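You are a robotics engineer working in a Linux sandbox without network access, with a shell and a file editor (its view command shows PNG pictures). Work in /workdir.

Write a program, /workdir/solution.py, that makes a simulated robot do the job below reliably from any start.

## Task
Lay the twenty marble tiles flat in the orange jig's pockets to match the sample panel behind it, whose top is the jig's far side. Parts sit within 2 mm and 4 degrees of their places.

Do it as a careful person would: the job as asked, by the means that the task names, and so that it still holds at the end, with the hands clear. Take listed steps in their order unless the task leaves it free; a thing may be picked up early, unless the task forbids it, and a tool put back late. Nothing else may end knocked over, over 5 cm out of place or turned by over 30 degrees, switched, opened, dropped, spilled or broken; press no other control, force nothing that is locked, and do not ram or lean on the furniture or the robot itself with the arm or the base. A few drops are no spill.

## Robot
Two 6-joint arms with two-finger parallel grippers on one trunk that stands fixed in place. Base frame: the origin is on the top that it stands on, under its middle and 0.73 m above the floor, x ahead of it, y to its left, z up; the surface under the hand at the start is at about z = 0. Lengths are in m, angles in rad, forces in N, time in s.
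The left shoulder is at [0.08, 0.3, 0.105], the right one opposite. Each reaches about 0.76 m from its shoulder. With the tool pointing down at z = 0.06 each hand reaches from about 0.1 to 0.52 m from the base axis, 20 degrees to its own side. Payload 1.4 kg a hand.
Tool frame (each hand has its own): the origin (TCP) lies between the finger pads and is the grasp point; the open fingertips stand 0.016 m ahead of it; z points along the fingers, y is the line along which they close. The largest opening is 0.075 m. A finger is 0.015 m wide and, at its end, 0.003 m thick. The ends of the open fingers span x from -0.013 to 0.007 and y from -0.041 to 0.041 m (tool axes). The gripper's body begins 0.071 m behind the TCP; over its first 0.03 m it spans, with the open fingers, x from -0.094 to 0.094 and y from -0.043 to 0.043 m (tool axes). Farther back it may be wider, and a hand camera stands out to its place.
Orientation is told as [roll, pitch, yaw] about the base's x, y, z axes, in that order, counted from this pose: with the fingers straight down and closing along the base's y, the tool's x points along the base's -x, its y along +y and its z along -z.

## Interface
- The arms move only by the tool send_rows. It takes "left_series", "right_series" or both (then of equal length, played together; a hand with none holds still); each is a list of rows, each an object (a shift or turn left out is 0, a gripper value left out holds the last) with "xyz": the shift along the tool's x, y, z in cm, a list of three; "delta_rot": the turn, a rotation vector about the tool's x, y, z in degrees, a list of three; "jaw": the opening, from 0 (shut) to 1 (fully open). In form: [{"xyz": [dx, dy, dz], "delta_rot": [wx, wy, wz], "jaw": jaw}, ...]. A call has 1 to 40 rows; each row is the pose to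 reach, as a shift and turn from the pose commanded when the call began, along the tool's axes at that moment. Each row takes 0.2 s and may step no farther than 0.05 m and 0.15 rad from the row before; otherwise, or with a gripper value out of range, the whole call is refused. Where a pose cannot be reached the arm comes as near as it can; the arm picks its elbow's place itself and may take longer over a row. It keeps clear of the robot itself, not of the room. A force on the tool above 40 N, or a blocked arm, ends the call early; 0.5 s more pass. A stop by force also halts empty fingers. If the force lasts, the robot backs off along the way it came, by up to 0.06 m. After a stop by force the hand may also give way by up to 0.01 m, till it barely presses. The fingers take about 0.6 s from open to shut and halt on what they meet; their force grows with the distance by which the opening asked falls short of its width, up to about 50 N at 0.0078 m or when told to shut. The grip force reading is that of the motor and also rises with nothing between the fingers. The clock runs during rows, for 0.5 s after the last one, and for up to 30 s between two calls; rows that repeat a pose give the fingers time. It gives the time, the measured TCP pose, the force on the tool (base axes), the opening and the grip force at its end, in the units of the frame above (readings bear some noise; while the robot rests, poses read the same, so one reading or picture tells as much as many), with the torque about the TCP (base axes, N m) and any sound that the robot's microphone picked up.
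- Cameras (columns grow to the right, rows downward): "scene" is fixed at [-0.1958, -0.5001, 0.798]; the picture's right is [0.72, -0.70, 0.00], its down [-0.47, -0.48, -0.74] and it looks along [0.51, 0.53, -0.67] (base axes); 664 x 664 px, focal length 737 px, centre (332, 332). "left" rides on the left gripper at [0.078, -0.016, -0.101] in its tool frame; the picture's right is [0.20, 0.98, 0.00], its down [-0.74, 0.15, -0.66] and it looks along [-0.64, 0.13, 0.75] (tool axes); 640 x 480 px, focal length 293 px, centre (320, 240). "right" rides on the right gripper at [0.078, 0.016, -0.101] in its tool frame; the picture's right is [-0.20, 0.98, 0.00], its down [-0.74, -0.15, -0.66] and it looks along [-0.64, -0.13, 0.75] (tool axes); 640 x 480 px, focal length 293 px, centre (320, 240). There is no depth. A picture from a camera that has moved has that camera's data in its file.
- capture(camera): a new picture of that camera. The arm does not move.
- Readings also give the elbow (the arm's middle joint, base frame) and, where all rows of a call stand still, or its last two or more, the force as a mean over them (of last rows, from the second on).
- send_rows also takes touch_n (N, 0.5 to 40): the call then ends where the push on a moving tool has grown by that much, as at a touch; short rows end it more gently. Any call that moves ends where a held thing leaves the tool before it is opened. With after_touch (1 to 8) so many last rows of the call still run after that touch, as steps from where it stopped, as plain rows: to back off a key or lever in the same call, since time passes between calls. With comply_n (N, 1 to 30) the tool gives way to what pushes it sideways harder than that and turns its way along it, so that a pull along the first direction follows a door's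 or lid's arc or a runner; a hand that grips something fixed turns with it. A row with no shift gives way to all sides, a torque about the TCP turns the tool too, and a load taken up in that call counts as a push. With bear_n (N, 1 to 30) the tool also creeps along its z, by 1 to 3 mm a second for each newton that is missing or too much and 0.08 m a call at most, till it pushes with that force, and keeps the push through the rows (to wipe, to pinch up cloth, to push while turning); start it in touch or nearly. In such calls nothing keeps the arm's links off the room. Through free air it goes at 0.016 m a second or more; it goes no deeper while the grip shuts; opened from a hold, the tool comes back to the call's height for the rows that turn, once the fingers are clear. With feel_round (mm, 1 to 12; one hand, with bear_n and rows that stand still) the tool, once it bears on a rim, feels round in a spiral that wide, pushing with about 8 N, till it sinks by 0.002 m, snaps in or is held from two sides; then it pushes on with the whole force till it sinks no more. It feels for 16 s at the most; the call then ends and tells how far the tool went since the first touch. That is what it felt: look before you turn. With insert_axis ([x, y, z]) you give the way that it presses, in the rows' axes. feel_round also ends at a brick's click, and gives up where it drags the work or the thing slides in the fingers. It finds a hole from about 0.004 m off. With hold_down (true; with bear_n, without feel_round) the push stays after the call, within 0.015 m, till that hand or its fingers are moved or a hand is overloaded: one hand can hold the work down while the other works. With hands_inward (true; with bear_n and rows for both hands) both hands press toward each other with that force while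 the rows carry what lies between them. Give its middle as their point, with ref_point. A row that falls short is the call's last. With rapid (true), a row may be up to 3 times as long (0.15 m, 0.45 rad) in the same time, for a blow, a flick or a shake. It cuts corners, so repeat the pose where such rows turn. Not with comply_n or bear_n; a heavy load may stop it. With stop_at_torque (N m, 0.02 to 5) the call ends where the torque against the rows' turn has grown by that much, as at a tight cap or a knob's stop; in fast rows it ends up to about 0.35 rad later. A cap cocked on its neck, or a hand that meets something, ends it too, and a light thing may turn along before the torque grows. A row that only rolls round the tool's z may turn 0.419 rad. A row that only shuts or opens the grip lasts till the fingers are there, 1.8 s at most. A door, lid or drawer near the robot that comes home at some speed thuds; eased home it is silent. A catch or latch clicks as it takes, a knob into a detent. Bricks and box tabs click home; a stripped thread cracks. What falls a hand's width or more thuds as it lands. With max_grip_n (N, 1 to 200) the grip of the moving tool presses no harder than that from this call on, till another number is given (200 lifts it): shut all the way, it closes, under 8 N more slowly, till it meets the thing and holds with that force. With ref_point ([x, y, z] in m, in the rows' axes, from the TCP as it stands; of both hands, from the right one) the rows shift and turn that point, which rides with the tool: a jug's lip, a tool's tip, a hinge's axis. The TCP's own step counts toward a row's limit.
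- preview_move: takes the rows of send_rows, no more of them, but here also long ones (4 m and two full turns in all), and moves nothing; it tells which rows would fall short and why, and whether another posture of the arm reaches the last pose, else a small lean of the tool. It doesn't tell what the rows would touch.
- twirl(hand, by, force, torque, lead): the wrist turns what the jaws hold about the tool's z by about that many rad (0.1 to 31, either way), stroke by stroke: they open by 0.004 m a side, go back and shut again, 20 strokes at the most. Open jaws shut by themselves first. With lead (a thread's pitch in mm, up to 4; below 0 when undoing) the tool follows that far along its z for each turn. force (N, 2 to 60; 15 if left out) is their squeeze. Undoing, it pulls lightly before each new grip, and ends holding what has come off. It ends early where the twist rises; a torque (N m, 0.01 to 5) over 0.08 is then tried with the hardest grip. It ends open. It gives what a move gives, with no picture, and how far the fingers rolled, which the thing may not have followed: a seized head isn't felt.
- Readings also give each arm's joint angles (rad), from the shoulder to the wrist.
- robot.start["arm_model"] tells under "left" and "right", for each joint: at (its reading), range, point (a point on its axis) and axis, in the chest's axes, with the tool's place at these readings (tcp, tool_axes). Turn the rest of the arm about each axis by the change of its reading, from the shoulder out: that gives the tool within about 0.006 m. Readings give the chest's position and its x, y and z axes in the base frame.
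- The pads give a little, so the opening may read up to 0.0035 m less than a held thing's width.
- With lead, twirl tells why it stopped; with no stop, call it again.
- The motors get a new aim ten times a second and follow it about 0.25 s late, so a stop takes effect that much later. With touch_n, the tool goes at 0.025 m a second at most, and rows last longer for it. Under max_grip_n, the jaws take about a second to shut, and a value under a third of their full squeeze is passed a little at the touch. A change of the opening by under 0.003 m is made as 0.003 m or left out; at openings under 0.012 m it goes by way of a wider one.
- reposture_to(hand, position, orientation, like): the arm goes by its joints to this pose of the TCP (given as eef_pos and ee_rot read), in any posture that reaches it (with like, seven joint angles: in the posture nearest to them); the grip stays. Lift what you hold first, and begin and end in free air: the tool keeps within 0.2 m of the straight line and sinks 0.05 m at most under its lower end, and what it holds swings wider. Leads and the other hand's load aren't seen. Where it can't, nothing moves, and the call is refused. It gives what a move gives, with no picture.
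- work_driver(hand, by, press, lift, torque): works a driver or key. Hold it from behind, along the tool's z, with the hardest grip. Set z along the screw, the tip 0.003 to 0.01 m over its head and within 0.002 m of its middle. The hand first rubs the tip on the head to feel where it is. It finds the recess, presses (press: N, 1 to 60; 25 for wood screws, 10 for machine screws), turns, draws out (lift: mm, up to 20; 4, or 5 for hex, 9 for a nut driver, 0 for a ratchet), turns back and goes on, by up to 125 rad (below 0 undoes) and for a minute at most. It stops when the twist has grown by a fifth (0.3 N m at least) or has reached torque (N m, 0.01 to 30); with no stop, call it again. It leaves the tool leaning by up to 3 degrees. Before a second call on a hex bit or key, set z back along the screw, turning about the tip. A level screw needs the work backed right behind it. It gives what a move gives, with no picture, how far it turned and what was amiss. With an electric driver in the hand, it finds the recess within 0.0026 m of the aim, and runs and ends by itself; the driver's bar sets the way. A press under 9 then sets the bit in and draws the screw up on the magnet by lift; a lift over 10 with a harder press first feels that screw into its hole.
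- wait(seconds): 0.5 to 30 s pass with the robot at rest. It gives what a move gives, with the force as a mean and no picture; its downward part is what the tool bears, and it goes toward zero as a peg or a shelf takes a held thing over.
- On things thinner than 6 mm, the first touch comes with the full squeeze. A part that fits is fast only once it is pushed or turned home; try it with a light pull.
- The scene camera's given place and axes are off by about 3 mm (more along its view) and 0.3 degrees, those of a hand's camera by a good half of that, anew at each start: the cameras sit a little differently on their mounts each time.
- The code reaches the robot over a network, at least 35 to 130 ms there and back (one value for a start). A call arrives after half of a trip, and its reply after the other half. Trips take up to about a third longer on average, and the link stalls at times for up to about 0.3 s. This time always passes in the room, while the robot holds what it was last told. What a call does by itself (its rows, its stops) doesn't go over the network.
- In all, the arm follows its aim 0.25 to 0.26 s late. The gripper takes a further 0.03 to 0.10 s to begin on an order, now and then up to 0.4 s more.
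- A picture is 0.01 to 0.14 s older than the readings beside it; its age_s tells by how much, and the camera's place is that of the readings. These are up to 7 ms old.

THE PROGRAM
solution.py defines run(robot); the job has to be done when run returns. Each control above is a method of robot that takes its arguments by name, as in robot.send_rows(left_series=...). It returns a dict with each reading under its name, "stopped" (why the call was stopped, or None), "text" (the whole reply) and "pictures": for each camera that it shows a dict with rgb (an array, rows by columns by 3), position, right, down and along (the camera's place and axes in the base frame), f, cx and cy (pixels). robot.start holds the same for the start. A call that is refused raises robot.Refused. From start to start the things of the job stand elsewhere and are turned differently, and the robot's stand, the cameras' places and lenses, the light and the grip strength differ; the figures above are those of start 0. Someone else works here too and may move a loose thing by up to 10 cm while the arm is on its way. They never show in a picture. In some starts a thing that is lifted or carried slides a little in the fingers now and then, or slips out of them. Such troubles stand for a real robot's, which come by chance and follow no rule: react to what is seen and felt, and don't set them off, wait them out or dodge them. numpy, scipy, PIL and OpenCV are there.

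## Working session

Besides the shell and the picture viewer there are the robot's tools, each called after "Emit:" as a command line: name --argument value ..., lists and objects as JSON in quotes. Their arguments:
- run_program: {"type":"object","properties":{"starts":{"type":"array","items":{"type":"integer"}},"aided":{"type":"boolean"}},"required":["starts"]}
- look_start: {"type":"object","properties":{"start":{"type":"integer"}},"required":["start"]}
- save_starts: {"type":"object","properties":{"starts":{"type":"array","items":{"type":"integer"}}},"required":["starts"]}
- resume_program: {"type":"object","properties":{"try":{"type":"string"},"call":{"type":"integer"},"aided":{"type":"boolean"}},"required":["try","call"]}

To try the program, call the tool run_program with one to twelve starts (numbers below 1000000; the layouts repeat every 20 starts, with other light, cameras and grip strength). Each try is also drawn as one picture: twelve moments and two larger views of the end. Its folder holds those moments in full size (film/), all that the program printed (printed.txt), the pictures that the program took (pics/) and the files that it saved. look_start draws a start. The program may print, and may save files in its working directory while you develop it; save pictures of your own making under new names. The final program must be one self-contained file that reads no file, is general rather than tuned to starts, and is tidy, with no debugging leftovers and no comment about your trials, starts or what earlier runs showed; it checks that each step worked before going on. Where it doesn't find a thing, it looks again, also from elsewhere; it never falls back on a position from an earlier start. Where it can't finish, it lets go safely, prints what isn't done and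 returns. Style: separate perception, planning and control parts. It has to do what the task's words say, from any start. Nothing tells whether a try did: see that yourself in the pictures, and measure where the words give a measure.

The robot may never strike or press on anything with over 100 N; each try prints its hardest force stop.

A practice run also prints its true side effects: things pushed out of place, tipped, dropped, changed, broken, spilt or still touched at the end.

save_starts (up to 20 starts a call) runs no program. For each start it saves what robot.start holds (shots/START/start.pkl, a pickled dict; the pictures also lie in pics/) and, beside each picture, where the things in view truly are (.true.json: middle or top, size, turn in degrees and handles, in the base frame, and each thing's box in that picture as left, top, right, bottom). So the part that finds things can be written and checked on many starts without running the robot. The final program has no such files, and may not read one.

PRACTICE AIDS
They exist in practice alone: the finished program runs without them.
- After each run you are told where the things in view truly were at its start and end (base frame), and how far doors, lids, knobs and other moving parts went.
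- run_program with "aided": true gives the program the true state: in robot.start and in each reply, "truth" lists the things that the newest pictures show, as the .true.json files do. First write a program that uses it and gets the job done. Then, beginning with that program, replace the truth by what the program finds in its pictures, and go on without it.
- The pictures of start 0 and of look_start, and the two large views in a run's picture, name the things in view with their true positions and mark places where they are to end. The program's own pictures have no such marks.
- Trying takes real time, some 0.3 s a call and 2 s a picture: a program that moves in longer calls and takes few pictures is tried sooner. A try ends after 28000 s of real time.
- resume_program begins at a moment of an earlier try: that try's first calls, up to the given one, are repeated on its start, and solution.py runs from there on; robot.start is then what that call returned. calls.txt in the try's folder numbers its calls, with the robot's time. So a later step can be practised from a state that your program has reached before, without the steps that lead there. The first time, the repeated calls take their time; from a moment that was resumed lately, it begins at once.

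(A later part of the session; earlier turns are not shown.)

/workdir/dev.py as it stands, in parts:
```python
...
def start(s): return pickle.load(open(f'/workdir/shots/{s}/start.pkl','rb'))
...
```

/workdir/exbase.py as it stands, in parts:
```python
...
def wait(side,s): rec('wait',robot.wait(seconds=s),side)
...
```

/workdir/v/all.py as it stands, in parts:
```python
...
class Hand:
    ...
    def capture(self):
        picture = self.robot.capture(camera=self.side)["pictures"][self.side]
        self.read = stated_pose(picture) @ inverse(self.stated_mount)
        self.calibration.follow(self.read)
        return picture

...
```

```bash
cd /workdir && cat parts/a_kin.py; cat parts/c_calib.py
```

```text
# ---- The robot -----------------------------------------------------------------------

TOOL_DOWN = np.diag([-1.0, 1.0, -1.0])
TIP = 15.5 * MM
TIP_HALF_WIDTH = 5.8 * MM
MAX_OPENING = 75 * MM

ARM_BASES = {"left": np.array([0.06, 0.3, 0.105]), "right": np.array([0.06, -0.3, 0.105])}
OUTWARD = {"left": 1, "right": -1}
SHOULDER_OFFSET, UPPER_ARM, FOREARM, FOREARM_BEND, WRIST_LINK = 0.02, 0.264, 0.25224, 0.24017, 0.074
WRIST_IN_TOOL = np.array([-0.044, 0, -0.1662])
JOINT_RANGES = np.array([[-2.2, 2.2], [-1.536, 2.059], [0.5, 3.054], [-1.536, 1.536], [-1.536, 1.536], [-2.059, 2.059]])

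BASE_PLATES = [Box(make_pose(position=base * [1, 1, 0]), (0.037, 0.101, 0.02)) for base in ARM_BASES.values()]
# Spheres as (x, y, z, radius).
MAST = np.array([[0, 0, -0.01, 0.06], [0, 0, 0.05, 0.042]] + [[0.02 - 0.33 * z, 0, z, 0.03] for z in np.arange(0.1, 0.6, 0.05)])
GRIPPER = np.array([[-65, 30, -85, 26], [-65, -30, -85, 26], [-15, 30, -82, 24], [-15, -30, -82, 24], [82, 12, -106, 20],
                    [82, -12, -106, 20], [35, 0, -118, 20], [-44, 0, -120, 34], [-44, 0, -170, 34]]) * MM
GUARDED_HAND = np.array([[5, 41, -1, 16], [5, -41, -1, 16], [-19, 36, -22, 28], [-19, -36, -22, 28], [-1, 56, -58, 24],
                         [-1, -56, -58, 24], [-65, 48, -70, 34], [-65, -48, -70, 34], [89, 21, -126, 24]]) * MM


def other_side(side):
    return SIDES[side == "left"]


def joint_angles(side, pose):
    """The joint angles that give this tool pose, or that stretch the arm toward it."""
    wrist = apply(pose, WRIST_IN_TOOL) - ARM_BASES[side]
    swing = np.arctan2(wrist[..., 1], wrist[..., 0])
    rest = turn_z(-swing) @ pose[..., :3, :3] @ TOOL_DOWN
    lean, roll = np.arctan2(rest[..., 0, 2], rest[..., 2, 2]), -np.arcsin(np.clip(rest[..., 1, 2], -1, 1))
    twist = np.arctan2(rest[..., 1, 0], rest[..., 1, 1])
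    out = np.hypot(wrist[..., 0], wrist[..., 1]) - SHOULDER_OFFSET + WRIST_LINK * np.sin(lean)
    up = wrist[..., 2] + WRIST_LINK * np.cos(lean)
    span = np.clip(np.hypot(out, up), UPPER_ARM - FOREARM + MM, UPPER_ARM + FOREARM - 0.1 * MM)
    shoulder = np.arctan2(out, up) - np.arccos((UPPER_ARM ** 2 + span ** 2 - FOREARM ** 2) / (2 * UPPER_ARM * span))
    elbow = np.arccos((span ** 2 - UPPER_ARM ** 2 - FOREARM ** 2) / (2 * UPPER_ARM * FOREARM)) + FOREARM_BEND
    return np.stack([swing, shoulder, elbow, lean + np.pi - shoulder - elbow, roll, twist], -1)


def joint_axes(side, angles):
    """A point on each joint's axis, the axes, and the tool's pose at these joint angles."""
    swing, shoulder, elbow, wrist, roll, twist = np.moveaxis(angles, -1, 0)
    plane = turn_z(swing)
    lean = shoulder + elbow + wrist - np.pi
    upper, fore, down = ((plane @ turn_y(angle))[..., 2] for angle in (shoulder, shoulder + elbow - FOREARM_BEND, lean + np.pi))
    links = [0 * down, SHOULDER_OFFSET * plane[..., 0], UPPER_ARM * upper, FOREARM * fore, WRIST_LINK * down, 0 * down]
    points = ARM_BASES[side] + np.cumsum(np.stack(links, -2), axis=-2)
    rolled = plane @ turn_y(lean) @ turn_x(roll)
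    rotation = rolled @ turn_z(twist) @ TOOL_DOWN
    axes = np.stack([plane[..., 2], plane[..., 1], plane[..., 1], plane[..., 1], rolled[..., 0], rolled[..., 2]], -2)
    return points, axes, make_pose(rotation, points[..., 5, :] - rotation @ WRIST_IN_TOOL)


def joint_margin(angles):
    """How far the tightest joint is from its stop; below zero where the pose is out of reach."""
    return np.minimum(angles - JOINT_RANGES[:, 0], JOINT_RANGES[:, 1] - angles).min(-1)


def arm_spheres(side, pose):
    """Spheres round an arm at this tool pose: gripper and wrist first, upper arm and its post last."""
    points, axes, _ = joint_axes(side, joint_angles(side, pose))
    base, shoulder, elbow, pitch, wrist = np.moveaxis(points[..., :5, :], -2, 0)
    crook = elbow + 0.06 * np.cross(pitch - elbow, axes[..., 2, :]) / FOREARM
    parts = [(wrist + 0.052 * axes[..., 4, :], 0.038), (pitch, 0.042)]
    parts += [(crook + share * (pitch - crook), 0.036) for share in np.linspace(0, 0.8, 5)] + [(elbow, 0.052)]
    parts += [(shoulder + share * (elbow - shoulder), 0.04) for share in np.linspace(0.8, 0.2, 4)]
    parts += [(base, 0.048), (base - [0, 0, 0.06], 0.042)]
    centres = np.concatenate([apply(pose, GRIPPER[:, :3]), np.stack([centre for centre, _ in parts], -2)], -2)
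    radii = np.r_[GRIPPER[:, 3], [radius for _, radius in parts]]
    return np.concatenate([centres, np.broadcast_to(radii[:, None], centres.shape[:-1] + (1,))], -1)


HAND_SPHERES, UPPER_ARM_SPHERES, MOVING_SPHERES = slice(0, len(GRIPPER) + 1), slice(-6, None), slice(0, -2)


def sphere_gap(first, second):
    """The least gap between two sets of spheres."""
    between = np.linalg.norm(first[..., :, None, :3] - second[..., None, :, :3], axis=-1)
    return (between - first[..., :, None, 3] - second[..., None, :, 3]).min((-1, -2))


def base_gap(side, pose):
    """How far the hand stays from the zones round the arms' bases that the robot won't enter."""
    centres = apply(pose, GUARDED_HAND[:, :3] * [1, -OUTWARD[side], 1])
    centres = centres - np.where(centres[..., 1:2] > 0, ARM_BASES["left"], ARM_BASES["right"])
    foot = Box(make_pose(position=(0, 0, -0.105)), (0.002, 0.07, 0.047)).distance(centres) - 0.033
    return (np.minimum(foot, np.linalg.norm(centres, axis=-1) - 0.058) - GUARDED_HAND[:, 3]).min(-1)


def finger_sections(opening, side):
    """Cross-sections of one finger in the tool's frame, from its tip upward."""
    levels = [(15.6, -5.8, 6.6, 2.6, 2.6), (-11, -27.5, 6.8, 7.5, 5), (-48, -58, 8, 29, 12), (-71, -75, 10, 33, 20)]
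    sections = np.array([[[far, 0, z], [near, 0, z], [near, thick, z], [far, thin, z]]
                         for z, far, near, thick, thin in levels]) * MM
    return (sections + [0, opening / 2, 0]) * [1, side, 1]


def finger_points(opening):
    """Points on the outsides of both fingers in the tool's frame, closest together near the tips."""
    points = []
    for side in (-1, 1):
        tip, middle, root, _ = finger_sections(opening, side)
        for section in [*np.linspace(tip, middle, 5), (middle + root) / 2, root]:
            points += [section[:2], np.linspace(section[2], section[3], 4)]
    return np.concatenate(points)


# ---- Where the hands truly are -------------------------------------------------------

class Calibration:
    """A Kalman filter for the error between a hand's read pose and its true one.

    The state holds the joints' offsets, their sag under gravity, offsets of the arm's base and of the
    tool, the play of the first joint, and a local remainder that fades as the arm moves on.
    """

    BASE, LOCAL = slice(10, 12), slice(-6, None)
    LOCAL_SPREAD = spread(1.2 * MM, 1.2 * MM, 1.0 * MM, 0.2 * DEG, 0.2 * DEG, 0.2 * DEG)
    STEP_SPREAD = spread(0.25 * MM, 0.25 * MM, 0.2 * MM, 0.06 * DEG, 0.06 * DEG, 0.06 * DEG)
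    PLAY = 0.0022

    def __init__(self, side, read):
        self.side, self.read, self.slack = side, read, 0.0
        joints, sags = [1.5 * DEG] * 6, [0.04, 0.04, 0.08, 0.08]
        base, tool = [3 * MM, 3 * MM, 2 * MM] + [0.3 * DEG] * 3, [1.5 * MM] * 3 + [0.5 * DEG] * 3
        self.covariance = spread(*joints, *sags, *base, *tool, 0.5, *np.sqrt(np.diag(self.LOCAL_SPREAD)))
        self.state = np.zeros(len(self.covariance))
        self.state[-7] = 1.0

    def slopes(self, read, slack):
        points, axes, _ = joint_axes(self.side, joint_angles(self.side, read))
        joints = np.c_[np.cross(axes, read[:3, 3] - points), axes].T
        weight = apply(read, WRIST_IN_TOOL * [0.6, 0, 0.6])
        torques = np.sum(axes * np.cross(weight - points, [0, 0, -1]), axis=1)
        return np.c_[joints, (joints * torques)[:, 1:5], carried_step(ARM_BASES[self.side], read[:3, 3]),
                     np.kron(np.eye(2), read[:3, :3]), joints[:, 0] * slack, np.eye(6)]

    def slack_at(self, read):
        swung = joint_angles(self.side, read)[0] - joint_angles(self.side, self.read)[0]
        return np.clip(self.slack - swung, -self.PLAY, self.PLAY)

    def fading(self, read):
        step = difference(read, self.read)
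        return np.exp(-np.linalg.norm(step[:3]) / 0.25 - np.linalg.norm(step[3:]) / 2.0)

    def error_at(self, read):
        state = self.state.copy()
        state[self.LOCAL] *= self.fading(read)
        return self.slopes(read, self.slack_at(read)) @ state

    def true_pose(self, read):
        return nudge(read, self.error_at(read))

    def read_pose(self, true):
        """The pose that will be read when the hand truly stands at this one."""
        read = true
        for _ in range(4):
            read = nudge(true, -self.error_at(read))
        return read

    def joint_offsets(self):
        """About how much larger the joints' angles for a true pose are than their readings will be."""
        angles = np.array([joint_angles(self.side, self.read)[0], 0.6, 1.5, 1.1, 0, 0])
        return joint_angles(self.side, self.true_pose(joint_axes(self.side, angles)[2])) - angles

    def doubt_base(self, shift):
        """Allows for a jig, and so a whole world, that may be so far from where it seemed."""
        self.covariance[self.BASE, self.BASE] += spread(shift, shift)

    @property
    def base_shift(self):
        return self.state[self.BASE].copy()

    def shift_world(self, shift):
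        self.state[self.BASE] += shift

    def follow(self, read):
        """Takes note that the hand has moved."""
        keep = np.ones(len(self.state))
        keep[self.LOCAL] = self.fading(read)
        self.state *= keep
        self.covariance *= np.outer(keep, keep)
        self.covariance[self.LOCAL, self.LOCAL] += (1 - keep[-1] ** 2) * self.LOCAL_SPREAD + self.STEP_SPREAD
        self.slack, self.read = self.slack_at(read), read

    def expect(self, mount):
        """The camera's likely pose, its covariance and how it depends on the state."""
        tool = self.true_pose(self.read)
        camera = tool @ mount
        slopes = carried_step(tool[:3, 3], camera[:3, 3]) @ self.slopes(self.read, self.slack)
        return camera, slopes @ self.covariance @ slopes.T, slopes

    def learn(self, mount, view):
        """Takes over the camera pose that a fit has drawn from the expected one and a picture."""
        _, covariance, slopes = self.expect(mount)
        gain = self.covariance @ slopes.T @ np.linalg.inv(covariance)
        for _ in range(3):
            self.state += gain @ difference(view.pose, self.true_pose(self.read) @ mount)
        self.covariance -= gain @ (covariance - view.covariance) @ gain.T
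        self.covariance = (self.covariance + self.covariance.T) / 2
```

```bash
cd /workdir && mkdir -p old/p20 && cp parts/*.py old/p20/ && cp solution.py v/final_026.py && cat parts/zz_stress.py | head -30; cat parts/[a-z]_*.py > solution.py; cat ev.sh
```

```text
_OFF = {2: (0, 3, 0), 3: (3, 0, 0), 4: (0, 0, 7), 7: (2.5, 2.5, 0), 9: (0, -3, 0), 12: (-3, 0, 0), 14: (0, 2.5, 4), 17: (0, -2.5, 0), 19: (2.5, 0, 0), 22: (0, 2.5, 0)}
_DROP = {5: (0, 0, 0), 10: (12, 9, 20), 15: (-20, 14, 40), 20: (6, -5, 10)}
_ease, _miss, _lay = Job.ease_in, Job.load_miss, Job.lay
def _lay2(j, h, p):
    _D['lays'] += 1; _D['first'] = True; return _lay(j, h, p)
def _ease2(j, h, p):
    if _D['lays'] not in _OFF: return _ease(j, h, p)
    x, y, a = _OFF[_D['lays']]; _say('  FORCED OFFSET', x, y, a)
    q = p @ make_pose(turn_z(a * DEG), (x * MM, y * MM, 0))
    h.settle(raised(q, 8 * MM) @ inverse(h.load.pose), 0.7 * MM, 1.5 * MM); return True
def _miss2(j, h, p):
    if _D['lays'] in _DROP and _D.pop('first', 0):
        x, y, a = _DROP[_D['lays']]; _say('  FORCED DROP', x, y, a)
        h.shift(nudge(h.pose, np.array([x * MM, y * MM, 0, 0, 0, a * DEG]))); h.set_opening(h.opening + 12 * MM)
    return _miss(j, h, p)
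Job.lay, Job.ease_in, Job.load_miss = _lay2, _ease2, _miss2
#!/bin/bash
for d in runs/$(printf %03d $1)_*; do echo "== $d"; grep "SETBACK\|HUNT\|hunted\|stray\|NIP\|nipped\|RESCUE\|PUT\|DRAG\|SEARCH\|SURVEYED\|inspected\|Not done\|Stopped\|Error\|END\|CAP\|eased False\|mount" $d/printed.txt | grep -v "^Setback" | cut -c1-${2:-170}; done
```

Emit:
run_program --starts '[216]' --aided true

```text
start 216: the program ran to its end; ended at 1021 s after 657 calls; force stops 0; side effects: none; picture: runs/027_start216/film.png
truly, at the start (base frame, m): white marble tile middle [0.144, -0.053, 0.008], turned -100.0 degrees; white marble tile middle [0.36, -0.244, 0.008], turned -100.0 degrees; green marble tile middle [0.306, 0.333, 0.008], turned -104.0 degrees; green marble tile middle [0.206, -0.135, 0.008], turned -72.0 degrees; red marble square middle [0.388, 0.423, 0.008], turned 77.0 degrees; white marble tile middle [0.249, 0.258, 0.008], turned -89.0 degrees; yellow marble square middle [0.676, -0.118, 0.008], turned -75.0 degrees; green marble tile middle [0.384, 0.357, 0.008], turned -88.0 degrees; white marble tile middle [0.285, -0.283, 0.008], turned -92.0 degrees; green marble tile middle [0.154, 0.316, 0.008], turned -65.0 degrees; green marble tile middle [0.348, 0.236, 0.008], turned -99.0 degrees; green marble tile middle [0.378, -0.138, 0.008], turned -89.0 degrees; white marble tile middle [0.323, -0.135, 0.008], turned -105.0 degrees; white marble tile middle [0.494, -0.157, 0.008], turned -37.0 degrees; yellow marble square middle [0.273, 0.431, 0.008], turned 175.0 degrees; green marble tile middle [0.196, 0.162, 0.008], turned -114.0 degrees
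truly, at the end (base frame, m): white marble tile middle [0.424, 0.08, 0.016], turned -90.0 degrees; white marble tile middle [0.333, -0.01, 0.016], turned -90.0 degrees; green marble tile middle [0.272, 0.11, 0.016], turned 90.0 degrees; green marble tile middle [0.362, 0.02, 0.016], turned -90.0 degrees; red marble square middle [0.303, 0.004, 0.016], turned 0.0 degrees; white marble tile middle [0.363, 0.11, 0.016], turned 89.0 degrees; yellow marble square middle [0.393, 0.005, 0.016], turned 0.0 degrees; green marble tile middle [0.318, 0.125, 0.016], turned -180.0 degrees; white marble tile middle [0.288, -0.026, 0.016], turned -180.0 degrees; green marble tile middle [0.424, -0.01, 0.016], turned 90.0 degrees; green marble tile middle [0.332, 0.08, 0.016], turned 90.0 degrees; green marble tile middle [0.378, -0.025, 0.016], turned 1.0 degrees; white marble tile middle [0.273, 0.021, 0.016], turned -90.0 degrees; white marble tile middle [0.318, 0.035, 0.016], turned 0.0 degrees; yellow marble square middle [0.303, 0.095, 0.016], turned 90.0 degrees; green marble tile middle [0.287, 0.066, 0.016], turned 180.0 degrees
 921s] SETBACK the right camera's picture doesn't match the jig
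Setback: the right camera's picture doesn't match the jig
[607 930s]    look inn [1.5, 1.5, 1.3, 0.3, -0.0, 0.1] jig 327/0.77 meas 0 loose 0 held 1.00/0.60 [-1.6, -0.0, 1.3, -0.2, -0.1, 0.1]
[612 937s] PUT yellow [27, 27, 15] [0.38, -0.111, 0.008] yaw 0 tilt 0
[612 937s] PICK right yellow [27, 27, 15] [0.38, -0.111, 0.008] yaw 0 tilt 0 w 27 tilt 5 rim True pocket 9
[614 940s]    look inn [-1.0, -0.6, -0.3, -0.0, -0.2, -0.1] jig 343/0.96 meas 1 loose 1 
[617 943s]    look inn [-0.2, 0.3, 0.3, -0.1, -0.1, -0.1] jig 327/0.99 meas 1 loose 1 
[623 948s]    look inn [-0.2, 0.4, 0.0, -0.1, 0.0, -0.1] jig 328/0.98 meas 1 loose 1 
[627 954s] LAY 9
[629 958s]    look inn [0.3, -0.7, -0.3, -0.1, 0.1, -0.0] jig 832/0.98 meas 0 loose 0 held 1.00/0.75 [-0.5, -1.0, 1.1, -1.7, -0.1, -0.2]
[633 962s]    look inn [0.2, 0.6, -0.2, -0.1, 0.0, 0.0] jig 850/0.97 meas 0 loose 0 held 1.00/0.60 [-0.5, -0.4, 0.6, -1.5, -0.1, -0.2]
[636 964s]    look inn [-0.1, -0.1, -0.0, -0.1, 0.0, 0.0] jig 839/0.97 meas 0 loose 0 held 1.00/0.62 [-0.4, -0.5, 0.6, -1.4, -0.0, -0.2]
[639 966s]    look inn [0.2, -0.0, 0.3, 0.0, 0.0, 0.0] jig 842/0.97 meas 0 loose 0 held 1.00/0.60 [-0.4, -0.4, 0.6, -1.4, -0.1, -0.2]
[639 966s]   ease from [0.1, -0.1, 8.0, 0.0, -0.1, 0.2]
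[640 971s]   eased True [-0.0, 0.4, 0.6, 0.3, -0.2, -0.2]
[644 974s]    look inn [-0.0, -0.5, -0.1, -0.0, -0.1, -0.0] jig 924/0.98 meas 0 loose 0 
[644 974s]      doubt 9:-0.3
[644 974s]   laid 20 seating -0.3 [-0.0, 1.0, 2.6, 11.5, 0.0, -0.0]
[646 982s]    look inn [1.0, 0.1, -0.6, -0.1, 0.4, 0.1] jig 819/0.96 meas 0 loose 0 
[646 982s] INSPECT
[648 984s]    look inn [0.5, 0.0, 0.5, -0.0, -0.0, -0.1] jig 843/0.99 meas 0 loose 0 
[648 984s]      doubt 12:+1.3 4:+0.8 11:+2.0 0:+1.8 3:+1.4 13:+1.0 8:+0.8 10:-1.8 5:+0.1 1:+1.8 14:+1.7 19:+0.4 7:+0.4 18:+2.4 16:+1.7 17:+0.2 15:+1.8 2:-0.2 6:+0.4 9:+1.4
[650 992s]    look inn [-0.5, -0.4, -0.8, -0.0, -0.2, -0.1] jig 938/0.99 meas 0 loose 0 
[650 992s]      doubt 4:+1.2 10:+0.4 17:+1.3
[652 998s]    look inn [0.1, 0.4, -0.0, -0.0, 0.3, 0.0] jig 932/0.99 meas 0 loose 0 
[652 998s]      doubt 4:+1.6
[654 1006s]    look inn [-0.8, 1.9, -0.4, -0.3, -0.0, 0.1] jig 1015/0.99 meas 0 loose 0 
[654 1006s]      doubt 4:+2.2
[656 1014s]    look inn [0.3, -0.2, -0.9, -0.1, 0.0, -0.1] jig 982/0.98 meas 0 loose 0 
[656 1014s]   inspected 8 9 7 6 6 7 7 7 9 6 4 7 6 6 7 7 13 10 7 8
All twenty tiles lie in their pockets.
[657 1021s] END cpu 148
```

```bash
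cd /workdir && cat > solution.py <<'E'
def run(robot):
    print(robot.start["text"])
    robot.capture(camera="scene"); robot.capture(camera="right"); robot.capture(camera="left")
    print(robot.wait(seconds=1)["text"])
E
```

```text
(no output)
```

Emit:
resume_program --try "026_start216" --call 630

```text
start 216: the program ran to its end; ended at 983 s after 4 calls; force stops 0; side effects: wm tile6 is still touched; picture: runs/028_start216/film.png
truly, at the start (base frame, m): white marble tile middle [0.144, -0.053, 0.008], turned -100.0 degrees; white marble tile middle [0.36, -0.244, 0.008], turned -100.0 degrees; green marble tile middle [0.306, 0.333, 0.008], turned -104.0 degrees; green marble tile middle [0.206, -0.135, 0.008], turned -72.0 degrees; red marble square middle [0.388, 0.423, 0.008], turned 77.0 degrees; white marble tile middle [0.249, 0.258, 0.008], turned -89.0 degrees; yellow marble square middle [0.676, -0.118, 0.008], turned -75.0 degrees; green marble tile middle [0.384, 0.357, 0.008], turned -88.0 degrees; white marble tile middle [0.285, -0.283, 0.008], turned -92.0 degrees; green marble tile middle [0.154, 0.316, 0.008], turned -65.0 degrees; green marble tile middle [0.348, 0.236, 0.008], turned -99.0 degrees; green marble tile middle [0.378, -0.138, 0.008], turned -89.0 degrees; white marble tile middle [0.323, -0.135, 0.008], turned -105.0 degrees; white marble tile middle [0.494, -0.157, 0.008], turned -37.0 degrees; yellow marble square middle [0.273, 0.431, 0.008], turned 175.0 degrees; green marble tile middle [0.196, 0.162, 0.008], turned -114.0 degrees
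truly, at the end (base frame, m): white marble tile middle [0.364, 0.11, 0.016], turned 90.0 degrees; white marble tile middle [0.333, -0.011, 0.016], turned -90.0 degrees; green marble tile middle [0.272, 0.111, 0.016], turned 90.0 degrees; green marble tile middle [0.378, -0.025, 0.016], turned 0.0 degrees; red marble square middle [0.302, 0.004, 0.016], turned 0.0 degrees; white marble tile middle [0.424, 0.08, 0.016], turned 90.0 degrees; yellow marble square middle [0.398, -0.106, 0.008], turned -90.0 degrees; green marble tile middle [0.363, 0.02, 0.016], turned 91.0 degrees; white marble tile middle [0.288, -0.025, 0.016], turned -179.0 degrees; green marble tile middle [0.318, 0.125, 0.016], turned 0.0 degrees; green marble tile middle [0.332, 0.08, 0.016], turned 90.0 degrees; green marble tile middle [0.423, -0.01, 0.016], turned -90.0 degrees; white marble tile middle [0.273, 0.021, 0.016], turned -90.0 degrees; white marble tile middle [0.318, 0.035, 0.016], turned 0.0 degrees; yellow marble square middle [0.303, 0.095, 0.016], turned 90.0 degrees; green marble tile middle [0.287, 0.066, 0.016], turned 180.0 degrees
time: 981.3
left_eef_pos: [0.2754, 0.3839, 0.1324]
left_ee_rot: [-0.021, -0.054, 0.326]
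left_ft_force: [-0.5, -0.2, 0.0]
left_torque: [-0.02, -0.02, 0.01]
left_gripper_width: 0.0744
left_gripper_force: 0.0
left_joint angles: [-0.38, -0.038, 0.0, 1.826, 1.3, 1.546, -0.054]
left_elbow: [0.0689, 0.304, 0.3691]
right_eef_pos: [0.3792, -0.1006, 0.031]
right_ee_rot: [0.127, -0.864, -0.094]
right_ft_force: [0.9, 1.0, 4.8]
right_torque: [0.0, 0.01, 0.0]
right_gripper_width: 0.026
right_gripper_force: 15.9
right_joint angles: [0.705, 0.044, 0.0, 2.374, -0.038, 2.04, 0.55]
right_elbow: [0.0841, -0.28, 0.3689]
right joints allow a turn about the tool's z of: [1.571, -2.793]
chest position: [-0.0001, -0.0, 0.1051]
chest axes: [[1.0, 0.0, 0.0001], [0.0, 1.0, 0.0], [-0.0001, 0.0, 1.0]]
time: 983.0
left_eef_pos: [0.2753, 0.3839, 0.1325]
left_ee_rot: [-0.021, -0.056, 0.327]
left_ft_force: [0.8, 0.1, 0.6]
left_mean force: [0.32, 0.06, 0.01]
left_torque: [-0.01, -0.06, 0.0]
left_gripper_width: 0.0744
left_gripper_force: 0.1
left_joint angles: [-0.38, -0.038, 0.0, 1.826, 1.3, 1.546, -0.054]
left_elbow: [0.0689, 0.304, 0.3691]
right_eef_pos: [0.3792, -0.1007, 0.0309]
right_ee_rot: [0.126, -0.864, -0.094]
right_ft_force: [0.0, 1.0, 5.6]
right_mean force: [0.16, 1.01, 5.81]
right_torque: [0.02, -0.05, 0.01]
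right_gripper_width: 0.026
right_gripper_force: 16.4
right_joint angles: [0.705, 0.044, 0.0, 2.375, -0.038, 2.042, 0.55]
right_elbow: [0.0841, -0.28, 0.3689]
chest position: [-0.0001, -0.0, 0.1051]
chest axes: [[1.0, 0.0, 0.0001], [0.0, 1.0, 0.0], [-0.0001, 0.0, 1.0]]
```

Emit:
resume_program --try "026_start216" --call 644

```text
start 216: the program ran to its end; ended at 1011 s after 4 calls; force stops 0; side effects: wm tile6 is still touched; picture: runs/029_start216/film.png
truly, at the start (base frame, m): white marble tile middle [0.144, -0.053, 0.008], turned -100.0 degrees; white marble tile middle [0.36, -0.244, 0.008], turned -100.0 degrees; green marble tile middle [0.306, 0.333, 0.008], turned -104.0 degrees; green marble tile middle [0.206, -0.135, 0.008], turned -72.0 degrees; red marble square middle [0.388, 0.423, 0.008], turned 77.0 degrees; white marble tile middle [0.249, 0.258, 0.008], turned -89.0 degrees; yellow marble square middle [0.676, -0.118, 0.008], turned -75.0 degrees; green marble tile middle [0.384, 0.357, 0.008], turned -88.0 degrees; white marble tile middle [0.285, -0.283, 0.008], turned -92.0 degrees; green marble tile middle [0.154, 0.316, 0.008], turned -65.0 degrees; green marble tile middle [0.348, 0.236, 0.008], turned -99.0 degrees; green marble tile middle [0.378, -0.138, 0.008], turned -89.0 degrees; white marble tile middle [0.323, -0.135, 0.008], turned -105.0 degrees; white marble tile middle [0.494, -0.157, 0.008], turned -37.0 degrees; yellow marble square middle [0.273, 0.431, 0.008], turned 175.0 degrees; green marble tile middle [0.196, 0.162, 0.008], turned -114.0 degrees
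truly, at the end (base frame, m): white marble tile middle [0.364, 0.11, 0.016], turned 90.0 degrees; white marble tile middle [0.333, -0.011, 0.016], turned -90.0 degrees; green marble tile middle [0.272, 0.111, 0.016], turned 90.0 degrees; green marble tile middle [0.378, -0.025, 0.016], turned 0.0 degrees; red marble square middle [0.302, 0.004, 0.016], turned 0.0 degrees; white marble tile middle [0.424, 0.08, 0.016], turned 90.0 degrees; yellow marble square middle [0.293, -0.111, 0.007], turned -130.0 degrees; green marble tile middle [0.363, 0.02, 0.016], turned 91.0 degrees; white marble tile middle [0.288, -0.025, 0.016], turned -179.0 degrees; green marble tile middle [0.318, 0.125, 0.016], turned 0.0 degrees; green marble tile middle [0.332, 0.08, 0.016], turned 90.0 degrees; green marble tile middle [0.423, -0.01, 0.016], turned -90.0 degrees; white marble tile middle [0.273, 0.021, 0.016], turned -90.0 degrees; white marble tile middle [0.318, 0.035, 0.016], turned 0.0 degrees; yellow marble square middle [0.303, 0.095, 0.016], turned 90.0 degrees; red marble square middle [0.393, 0.095, 0.016], turned -90.0 degrees
time: 1009.4
left_eef_pos: [0.2752, 0.3839, 0.1326]
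left_ee_rot: [-0.021, -0.056, 0.326]
left_ft_force: [-0.6, -0.2, 0.0]
left_torque: [-0.02, -0.02, 0.01]
left_gripper_width: 0.0744
left_gripper_force: 0.0
left_joint angles: [-0.38, -0.038, 0.0, 1.826, 1.3, 1.546, -0.054]
left_elbow: [0.0689, 0.304, 0.3691]
right_eef_pos: [0.2748, -0.0952, 0.0201]
right_ee_rot: [0.086, -0.759, -0.771]
right_ft_force: [-3.9, 1.9, 14.0]
right_torque: [-0.07, 0.02, -0.04]
right_gripper_width: 0.026
right_gripper_force: 16.9
right_joint angles: [1.045, 0.218, 0.0, 2.082, 0.958, 2.327, 1.829]
right_elbow: [0.0991, -0.233, 0.3629]
right joints allow a turn about the tool's z of: [0.175, -4.014]
chest position: [-0.0001, -0.0, 0.1051]
chest axes: [[1.0, 0.0, 0.0001], [0.0, 1.0, 0.0], [-0.0001, 0.0, 1.0]]
time: 1011.1
left_eef_pos: [0.2752, 0.3839, 0.1326]
left_ee_rot: [-0.021, -0.056, 0.326]
left_ft_force: [0.0, -0.4, 0.0]
left_mean force: [0.21, -0.06, 0.06]
left_torque: [0.03, -0.04, 0.04]
left_gripper_width: 0.0744
left_gripper_force: 0.1
left_joint angles: [-0.38, -0.038, 0.0, 1.826, 1.3, 1.546, -0.054]
left_elbow: [0.0689, 0.304, 0.3691]
right_eef_pos: [0.2752, -0.0953, 0.02]
right_ee_rot: [0.086, -0.761, -0.773]
right_ft_force: [-3.4, 1.6, 13.6]
right_mean force: [-3.85, 1.49, 14.04]
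right_torque: [-0.08, 0.04, -0.02]
right_gripper_width: 0.026
right_gripper_force: 17.0
right_joint angles: [1.045, 0.218, 0.0, 2.082, 0.956, 2.328, 1.829]
right_elbow: [0.0991, -0.233, 0.3629]
chest position: [-0.0001, -0.0, 0.1051]
chest axes: [[1.0, 0.0, 0.0001], [0.0, 1.0, 0.0], [-0.0001, 0.0, 1.0]]
```

```bash
cd /workdir && cp v/final_026.py solution.py; grep -n "PICK\|PUT\|SETBACK" runs/027_start216/printed.txt | tail -12; tail -48 runs/027_start216/printed.txt | head -24; cat parts/d_bench.py
```

```text
317:[540 790s] PICK right yellow [27, 27, 15] [0.667, -0.117, 0.008] yaw 14 tilt 0 w 27 tilt 45 rim False pocket 9
320:[542 794s] SETBACK a yellow tile isn't where it was
327:[551 816s] SETBACK a green tile isn't where it was to slide
329:[551 816s] PICK left green [57, 27, 15] [0.172, 0.258, 0.007] yaw 115 tilt 0 w 57 tilt 10 rim True pocket 6
332:[553 821s] SETBACK there is no room to take a green tile this way
334:[553 821s] PICK left green [57, 27, 15] [0.162, 0.262, 0.007] yaw 103 tilt 0 w 57 tilt 15 rim False pocket 6
341:[568 848s] PUT green [57, 27, 15] [0.339, -0.132, 0.008] yaw -80 tilt 0
342:[568 848s] PICK right green [57, 27, 15] [0.339, -0.132, 0.008] yaw -80 tilt 0 w 27 tilt 5 rim True pocket 6
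359:[595 897s] PICK right yellow [27, 27, 15] [0.664, -0.118, 0.008] yaw 15 tilt 0 w 27 tilt 45 rim False pocket 9
365:[605 921s] SETBACK the right camera's picture doesn't match the jig
368:[612 937s] PUT yellow [27, 27, 15] [0.38, -0.111, 0.008] yaw 0 tilt 0
369:[612 937s] PICK right yellow [27, 27, 15] [0.38, -0.111, 0.008] yaw 0 tilt 0 w 27 tilt 5 rim True pocket 9
[583 876s] LAY 6
[585 878s]    look inn [-0.4, -0.7, -0.6, -0.1, 0.1, 0.0] jig 743/0.97 meas 0 loose 0 held 0.92/0.72 [-0.4, -1.1, 1.3, -1.4, -0.2, -0.5]
[588 881s]    look inn [0.0, 0.5, 0.1, -0.2, -0.1, 0.1] jig 707/0.97 meas 0 loose 0 held 0.88/0.66 [-0.5, -1.3, 1.6, -1.7, -0.2, -0.4]
[588 881s]   ease from [-0.0, -0.2, 7.8, -1.2, 0.0, -0.1]
[589 886s]   eased True [-0.4, -0.4, 2.0, 0.1, -0.2, 0.0]
[593 889s]    look inn [0.9, -0.4, -0.1, 0.1, 0.1, -0.0] jig 788/0.97 meas 0 loose 0 
[593 889s]      doubt 6:+0.7
[593 889s]   laid 19 seating 0.7 [0.4, 0.8, 0.0, 0.0, 0.0, 0.0]
[593 889s] SEARCH []
[595 897s]    look inn [-0.0, -0.0, -0.0, -0.0, 0.0, -0.0] jig 210/0.90 meas 1 loose 1 
[595 897s] PICK right yellow [27, 27, 15] [0.664, -0.118, 0.008] yaw 15 tilt 0 w 27 tilt 45 rim False pocket 9
[597 905s]    look inn [-0.8, -0.3, 2.4, -0.1, 0.2, 0.0] jig 207/0.91 meas 1 loose 1 
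[597 905s]      doubt 6:+0.7
[600 909s]    look inn [0.0, 0.0, 0.0, 0.0, 0.0, 0.0] jig 207/0.91 meas 0 loose 1 
[600 909s]      doubt 6:+0.7
[605 921s]    look inn [-1.0, -0.1, -0.2, 0.4, 0.3, 0.1] jig 294/0.75 meas None loose 0 held 1.00/0.00 [0.2, -1.3, 1.6, 0.8, -0.0, 0.1]
[605 921s] SETBACK the right camera's picture doesn't match the jig
Setback: the right camera's picture doesn't match the jig
[607 930s]    look inn [1.5, 1.5, 1.3, 0.3, -0.0, 0.1] jig 327/0.77 meas 0 loose 0 held 1.00/0.60 [-1.6, -0.0, 1.3, -0.2, -0.1, 0.1]
[612 937s] PUT yellow [27, 27, 15] [0.38, -0.111, 0.008] yaw 0 tilt 0
[612 937s] PICK right yellow [27, 27, 15] [0.38, -0.111, 0.008] yaw 0 tilt 0 w 27 tilt 5 rim True pocket 9
[614 940s]    look inn [-1.0, -0.6, -0.3, -0.0, -0.2, -0.1] jig 343/0.96 meas 1 loose 1 
[617 943s]    look inn [-0.2, 0.3, 0.3, -0.1, -0.1, -0.1] jig 327/0.99 meas 1 loose 1 
[623 948s]    look inn [-0.2, 0.4, 0.0, -0.1, 0.0, -0.1] jig 328/0.98 meas 1 loose 1 


# ---- What is known of the bench ------------------------------------------------------

GROUND_STEP = 5 * MM
PLAIN_SEATING = 2.5


def top_points(tile):
    grid = np.linspace(-0.75, 0.75, 5)
    return apply(tile.pose, np.array([[a, b, 1] for a in grid for b in grid]) * tile.half)


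def same_place(first, second):
    return np.linalg.norm(first.pose[:3, 3] - second.pose[:3, 3]) < 14 * MM


def pooled_support(bodies):
    """How many edge points of these bodies showed, and what share of them fitted."""
    seen = sum(body.seen for body in bodies)
    return seen, sum(body.seen * body.support for body in bodies) / max(seen, 1)


class LaidTile(Tile):
    """A tile that was put into a pocket, with what pictures say for each way that it may lie there."""

    def __init__(self, colour, pose):
        super().__init__(colour, pose, flat_spread(0.6 * MM, 1 * DEG))
        poses, self.flat = ways_to_lie(self.size)
        self.ways, self.nips = pose @ poses, []
        self.forget()

    def forget(self):
        self.scores, self.most = np.zeros((2, len(self.ways)))

    def weigh(self, view, others):
        score, most = evidence(view, self, self.ways, others)
        self.scores += score
        self.most += most

    @property
    def likeliest(self):
        return self.ways[self.scores.argmax()]

    @property
    def is_missing(self):
        best = self.scores.argmax()
        return self.most[best] > 8 and self.scores[best] < 0.2 * self.most[best]

    @property
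    def seating(self):
        """By how much the pictures speak for a tile flat in its pocket against one that hangs on a rib."""
        return self.scores[self.flat].max() - self.scores[~self.flat].max()


class Bench:
    """The jig, the tiles in it, the loose tiles and the ground that has been seen bare."""

    def __init__(self, jig):
        self.jig = jig
        self.fixtures = furniture(jig) + BASE_PLATES
        self.pattern, self.loose, self.laid = None, [], {}
        x, y = np.meshgrid(np.arange(-0.4, 0.39, GROUND_STEP), np.arange(-0.56, 0.49, GROUND_STEP), indexing="ij")
        self.ground = apply(jig, np.stack([x, y, np.zeros_like(x)], -1))
        self.open = self.is_open(self.ground[..., :2])
        self.bare = np.zeros(x.shape, bool)

    def is_open(self, xy):
        """Whether a loose tile could lie here."""
        points = np.insert(xy, 2, TILE_HEIGHT / 2, axis=-1)
        free = np.min([box.distance(points) for box in self.fixtures], axis=0) > 6 * MM
        near = np.min([np.linalg.norm(xy - base[:2], axis=-1) for base in ARM_BASES.values()], axis=0) < 0.8
        return free & near & (xy[..., 0] > -0.04) & (np.linalg.norm(xy, axis=-1) > 0.065) & ~over_jig(self.jig, xy)

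    def headroom(self, xy):
        """How high the gripper's body has to stay at these places."""
        loose = np.reshape([tile.xy for tile in self.loose], (-1, 2))
        over_tile = np.any(np.linalg.norm(xy[..., None, :] - loose, axis=-1) < 55 * MM, axis=-1)
        return np.select([over_jig(self.jig, xy, 25 * MM), over_tile], [LAID_TOP + 12 * MM, TILE_HEIGHT + 5 * MM], 11 * MM)

    def tiles(self, apart_from=None):
        return [tile for tile in [*self.loose, *self.laid.values()] if tile is not apart_from]

    def strays(self):
        return [tile for tile in self.loose if tile.is_stray]

    def empty_pockets(self):
        return [pocket for pocket in POCKETS if pocket not in self.laid]

    def count(self, colour):
        return sum(tile.colour == colour for tile in self.tiles())

    def lacks(self, colour):
        return self.count(colour) < list(self.pattern.values()).count(colour)

    def proper_tile(self, pocket):
        return Tile(self.pattern[pocket], pocket_pose(self.jig, pocket))

    def is_covered(self, pocket):
        """Whether a stray tile lies in the way of this pocket."""
        points = top_points(self.proper_tile(pocket))
        return any(tile.distance(points).min() < 12 * MM for tile in self.strays())

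    def strike_off(self, tile):
        """Notes that no loose tile lies at this one's place any more."""
        self.loose = [other for other in self.loose if not same_place(other, tile)]

    def mark_laid(self, pocket):
        self.laid[pocket] = LaidTile(self.pattern[pocket], pocket_pose(self.jig, pocket))

    def add_stray(self, tile):
        """Notes a tile that has fallen; it counts as laid if it lies in or on a pocket that is meant for it."""
        for other in self.laid.values():
            if np.linalg.norm(other.xy - tile.xy) < 0.07:
                other.forget()
        for pocket in self.empty_pockets():
            if self.pattern[pocket] == tile.colour and tile.lies_flat:
                steps = np.abs(difference(tile.alike(tile.pose), pocket_pose(self.jig, pocket)))
                if np.any(np.all(steps < [4.5 * MM, 4.5 * MM, 4 * MM, 20 * DEG, 20 * DEG, 7 * DEG], axis=1)):
                    return self.mark_laid(pocket)
        self.loose.append(tile)

    # ---- Taking in a picture

    def study(self, view, held=None):
        """Fits the camera, the held tile and all else in view to a picture, and notes what it showed.

        Returns the loose tiles that it measured, or None if the picture can't be squared with the jig.
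        """
        laid, carried = [tile for tile in self.laid.values() if view.is_near(tile.xy)], [held] if held else []
        for radii in ((6, 4, 2.5), (14, 10, 6, 4, 2.5)):
            if held:
                held.pose = view.prior[0] @ inverse(view.pose) @ held.pose
            for body in [view] + laid:
                body.pose = body.prior[0]
            fit(view, radii, self.jig, laid, held, self.loose, rigid=True)
            tiles = self.tiles_in(view, carried)
            unseen = [known for known in self.loose if not any(same_place(known, tile) for tile in tiles)]
            fit(view, (2.5, 1.5, 1.5), self.jig, tiles + laid, held, unseen)
            seen, support = pooled_support([view] + laid)
            if seen < 80 or support > 0.7:
                break
        for tile in laid:
            tile.pose = tile.prior[0]
        if seen >= 80 and support < 0.5:
            return None
        for tile in tiles + carried:
            tile.match = match_of([view], tile, [other for other in tiles + laid + carried if other is not tile])
        measured = [tile for tile in tiles if tile.seen >= 10 and tile.match > 0.2 and tile.support + tile.match > 1.0
                    and view.shows(top_points(tile), carried).mean() > 0.6]
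        self.note_tiles(view, measured, carried)
        self.note_ground(view, carried)
        return measured

    def tiles_in(self, view, carried):
        """The loose tiles that may be in the picture: the known ones, and any that their colour gives away."""
        groups = [[tile] for tile in self.loose
                  if not tile.is_stray and view.is_near(tile.xy) and view.shows(top_points(tile), carried).mean() > 0.5]
        for tile in find_tiles(view, self.is_open, [*self.laid.values(), *self.strays(), *carried]):
            group = next((group for group in groups if group[0].size == tile.size and same_place(group[0], tile)), None)
            if group:
                group.append(tile)
            elif tile.match > 0.6:
                groups.append([tile])
        tiles = [place_loose(view, group, [other for other in self.tiles() + carried if not same_place(other, group[0])])
                 for group in groups]
        return [tile for k, tile in enumerate(tiles) if not any(same_place(tile, other) for other in tiles[:k])]

    def note_tiles(self, view, measured, carried):
        def is_gone(tile):
            shown = top_points(tile)[view.shows(top_points(tile), carried)]
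            return view.is_near(tile.xy) and len(shown) > 15 and sample(view.colours["wood"], view.project(shown)).mean() > 0.7

        self.loose = [known for known in self.loose if not is_gone(known)]
        for tile in sorted(measured, key=lambda tile: tile.match):
            self.loose = [known for known in self.loose if tile.distance(known.pose[:3, 3]) > 5 * MM] + [tile]

    def weigh_laid(self, view, held):
        """Adds what a close picture says of the laid tiles that are still in doubt."""
        for tile in self.laid.values():
            if tile.seating < 2 * PLAIN_SEATING and np.linalg.norm(tile.pose[:3, 3] - view.eye) < 0.3:
                tile.weigh(view, self.tiles(tile) + ([held] if held else []))

    def note_ground(self, view, carried):
        cells = self.open & ~self.bare & view.is_near(self.ground[..., :2])
        points = self.ground[cells]
        self.bare[cells] = view.shows(points, self.loose + carried) & (sample(view.colours["wood"], view.project(points)) > 0.5)

    # ---- Room on the bench

    def room_on(self, cells, margin):
        """For each cell of the ground, how far it is inside these cells, less the loose tiles and a margin round them."""
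        for tile in self.loose:
            cells = cells & (tile.distance(self.ground) > margin)
        return cv2.distanceTransform(np.pad(cells, 1).astype(np.uint8), cv2.DIST_L2, 5)[1:-1, 1:-1] * GROUND_STEP

    def free_spots(self):
        """Places where a tile can be put down, and the room that each has."""
        room = self.room_on(self.bare, 3 * MM)[::4, ::4]
        return self.ground[::4, ::4][room > 38 * MM], room[room > 38 * MM]

    def unseen_spot(self, visited):
        """The most promising place where a tile could lie unseen, or None."""
        room = self.room_on(self.open & ~self.bare, 8 * MM)
        for spot in visited:
            room[np.linalg.norm(self.ground - spot, axis=-1) < 0.05] = 0
        spots, room = self.ground[room > 11 * MM], room[room > 11 * MM]
        if len(spots) == 0:
            return None
        return spots[np.argmin(np.linalg.norm(spots - self.jig[:3, 3], axis=1) - 4 * np.minimum(room, 0.04))]
```

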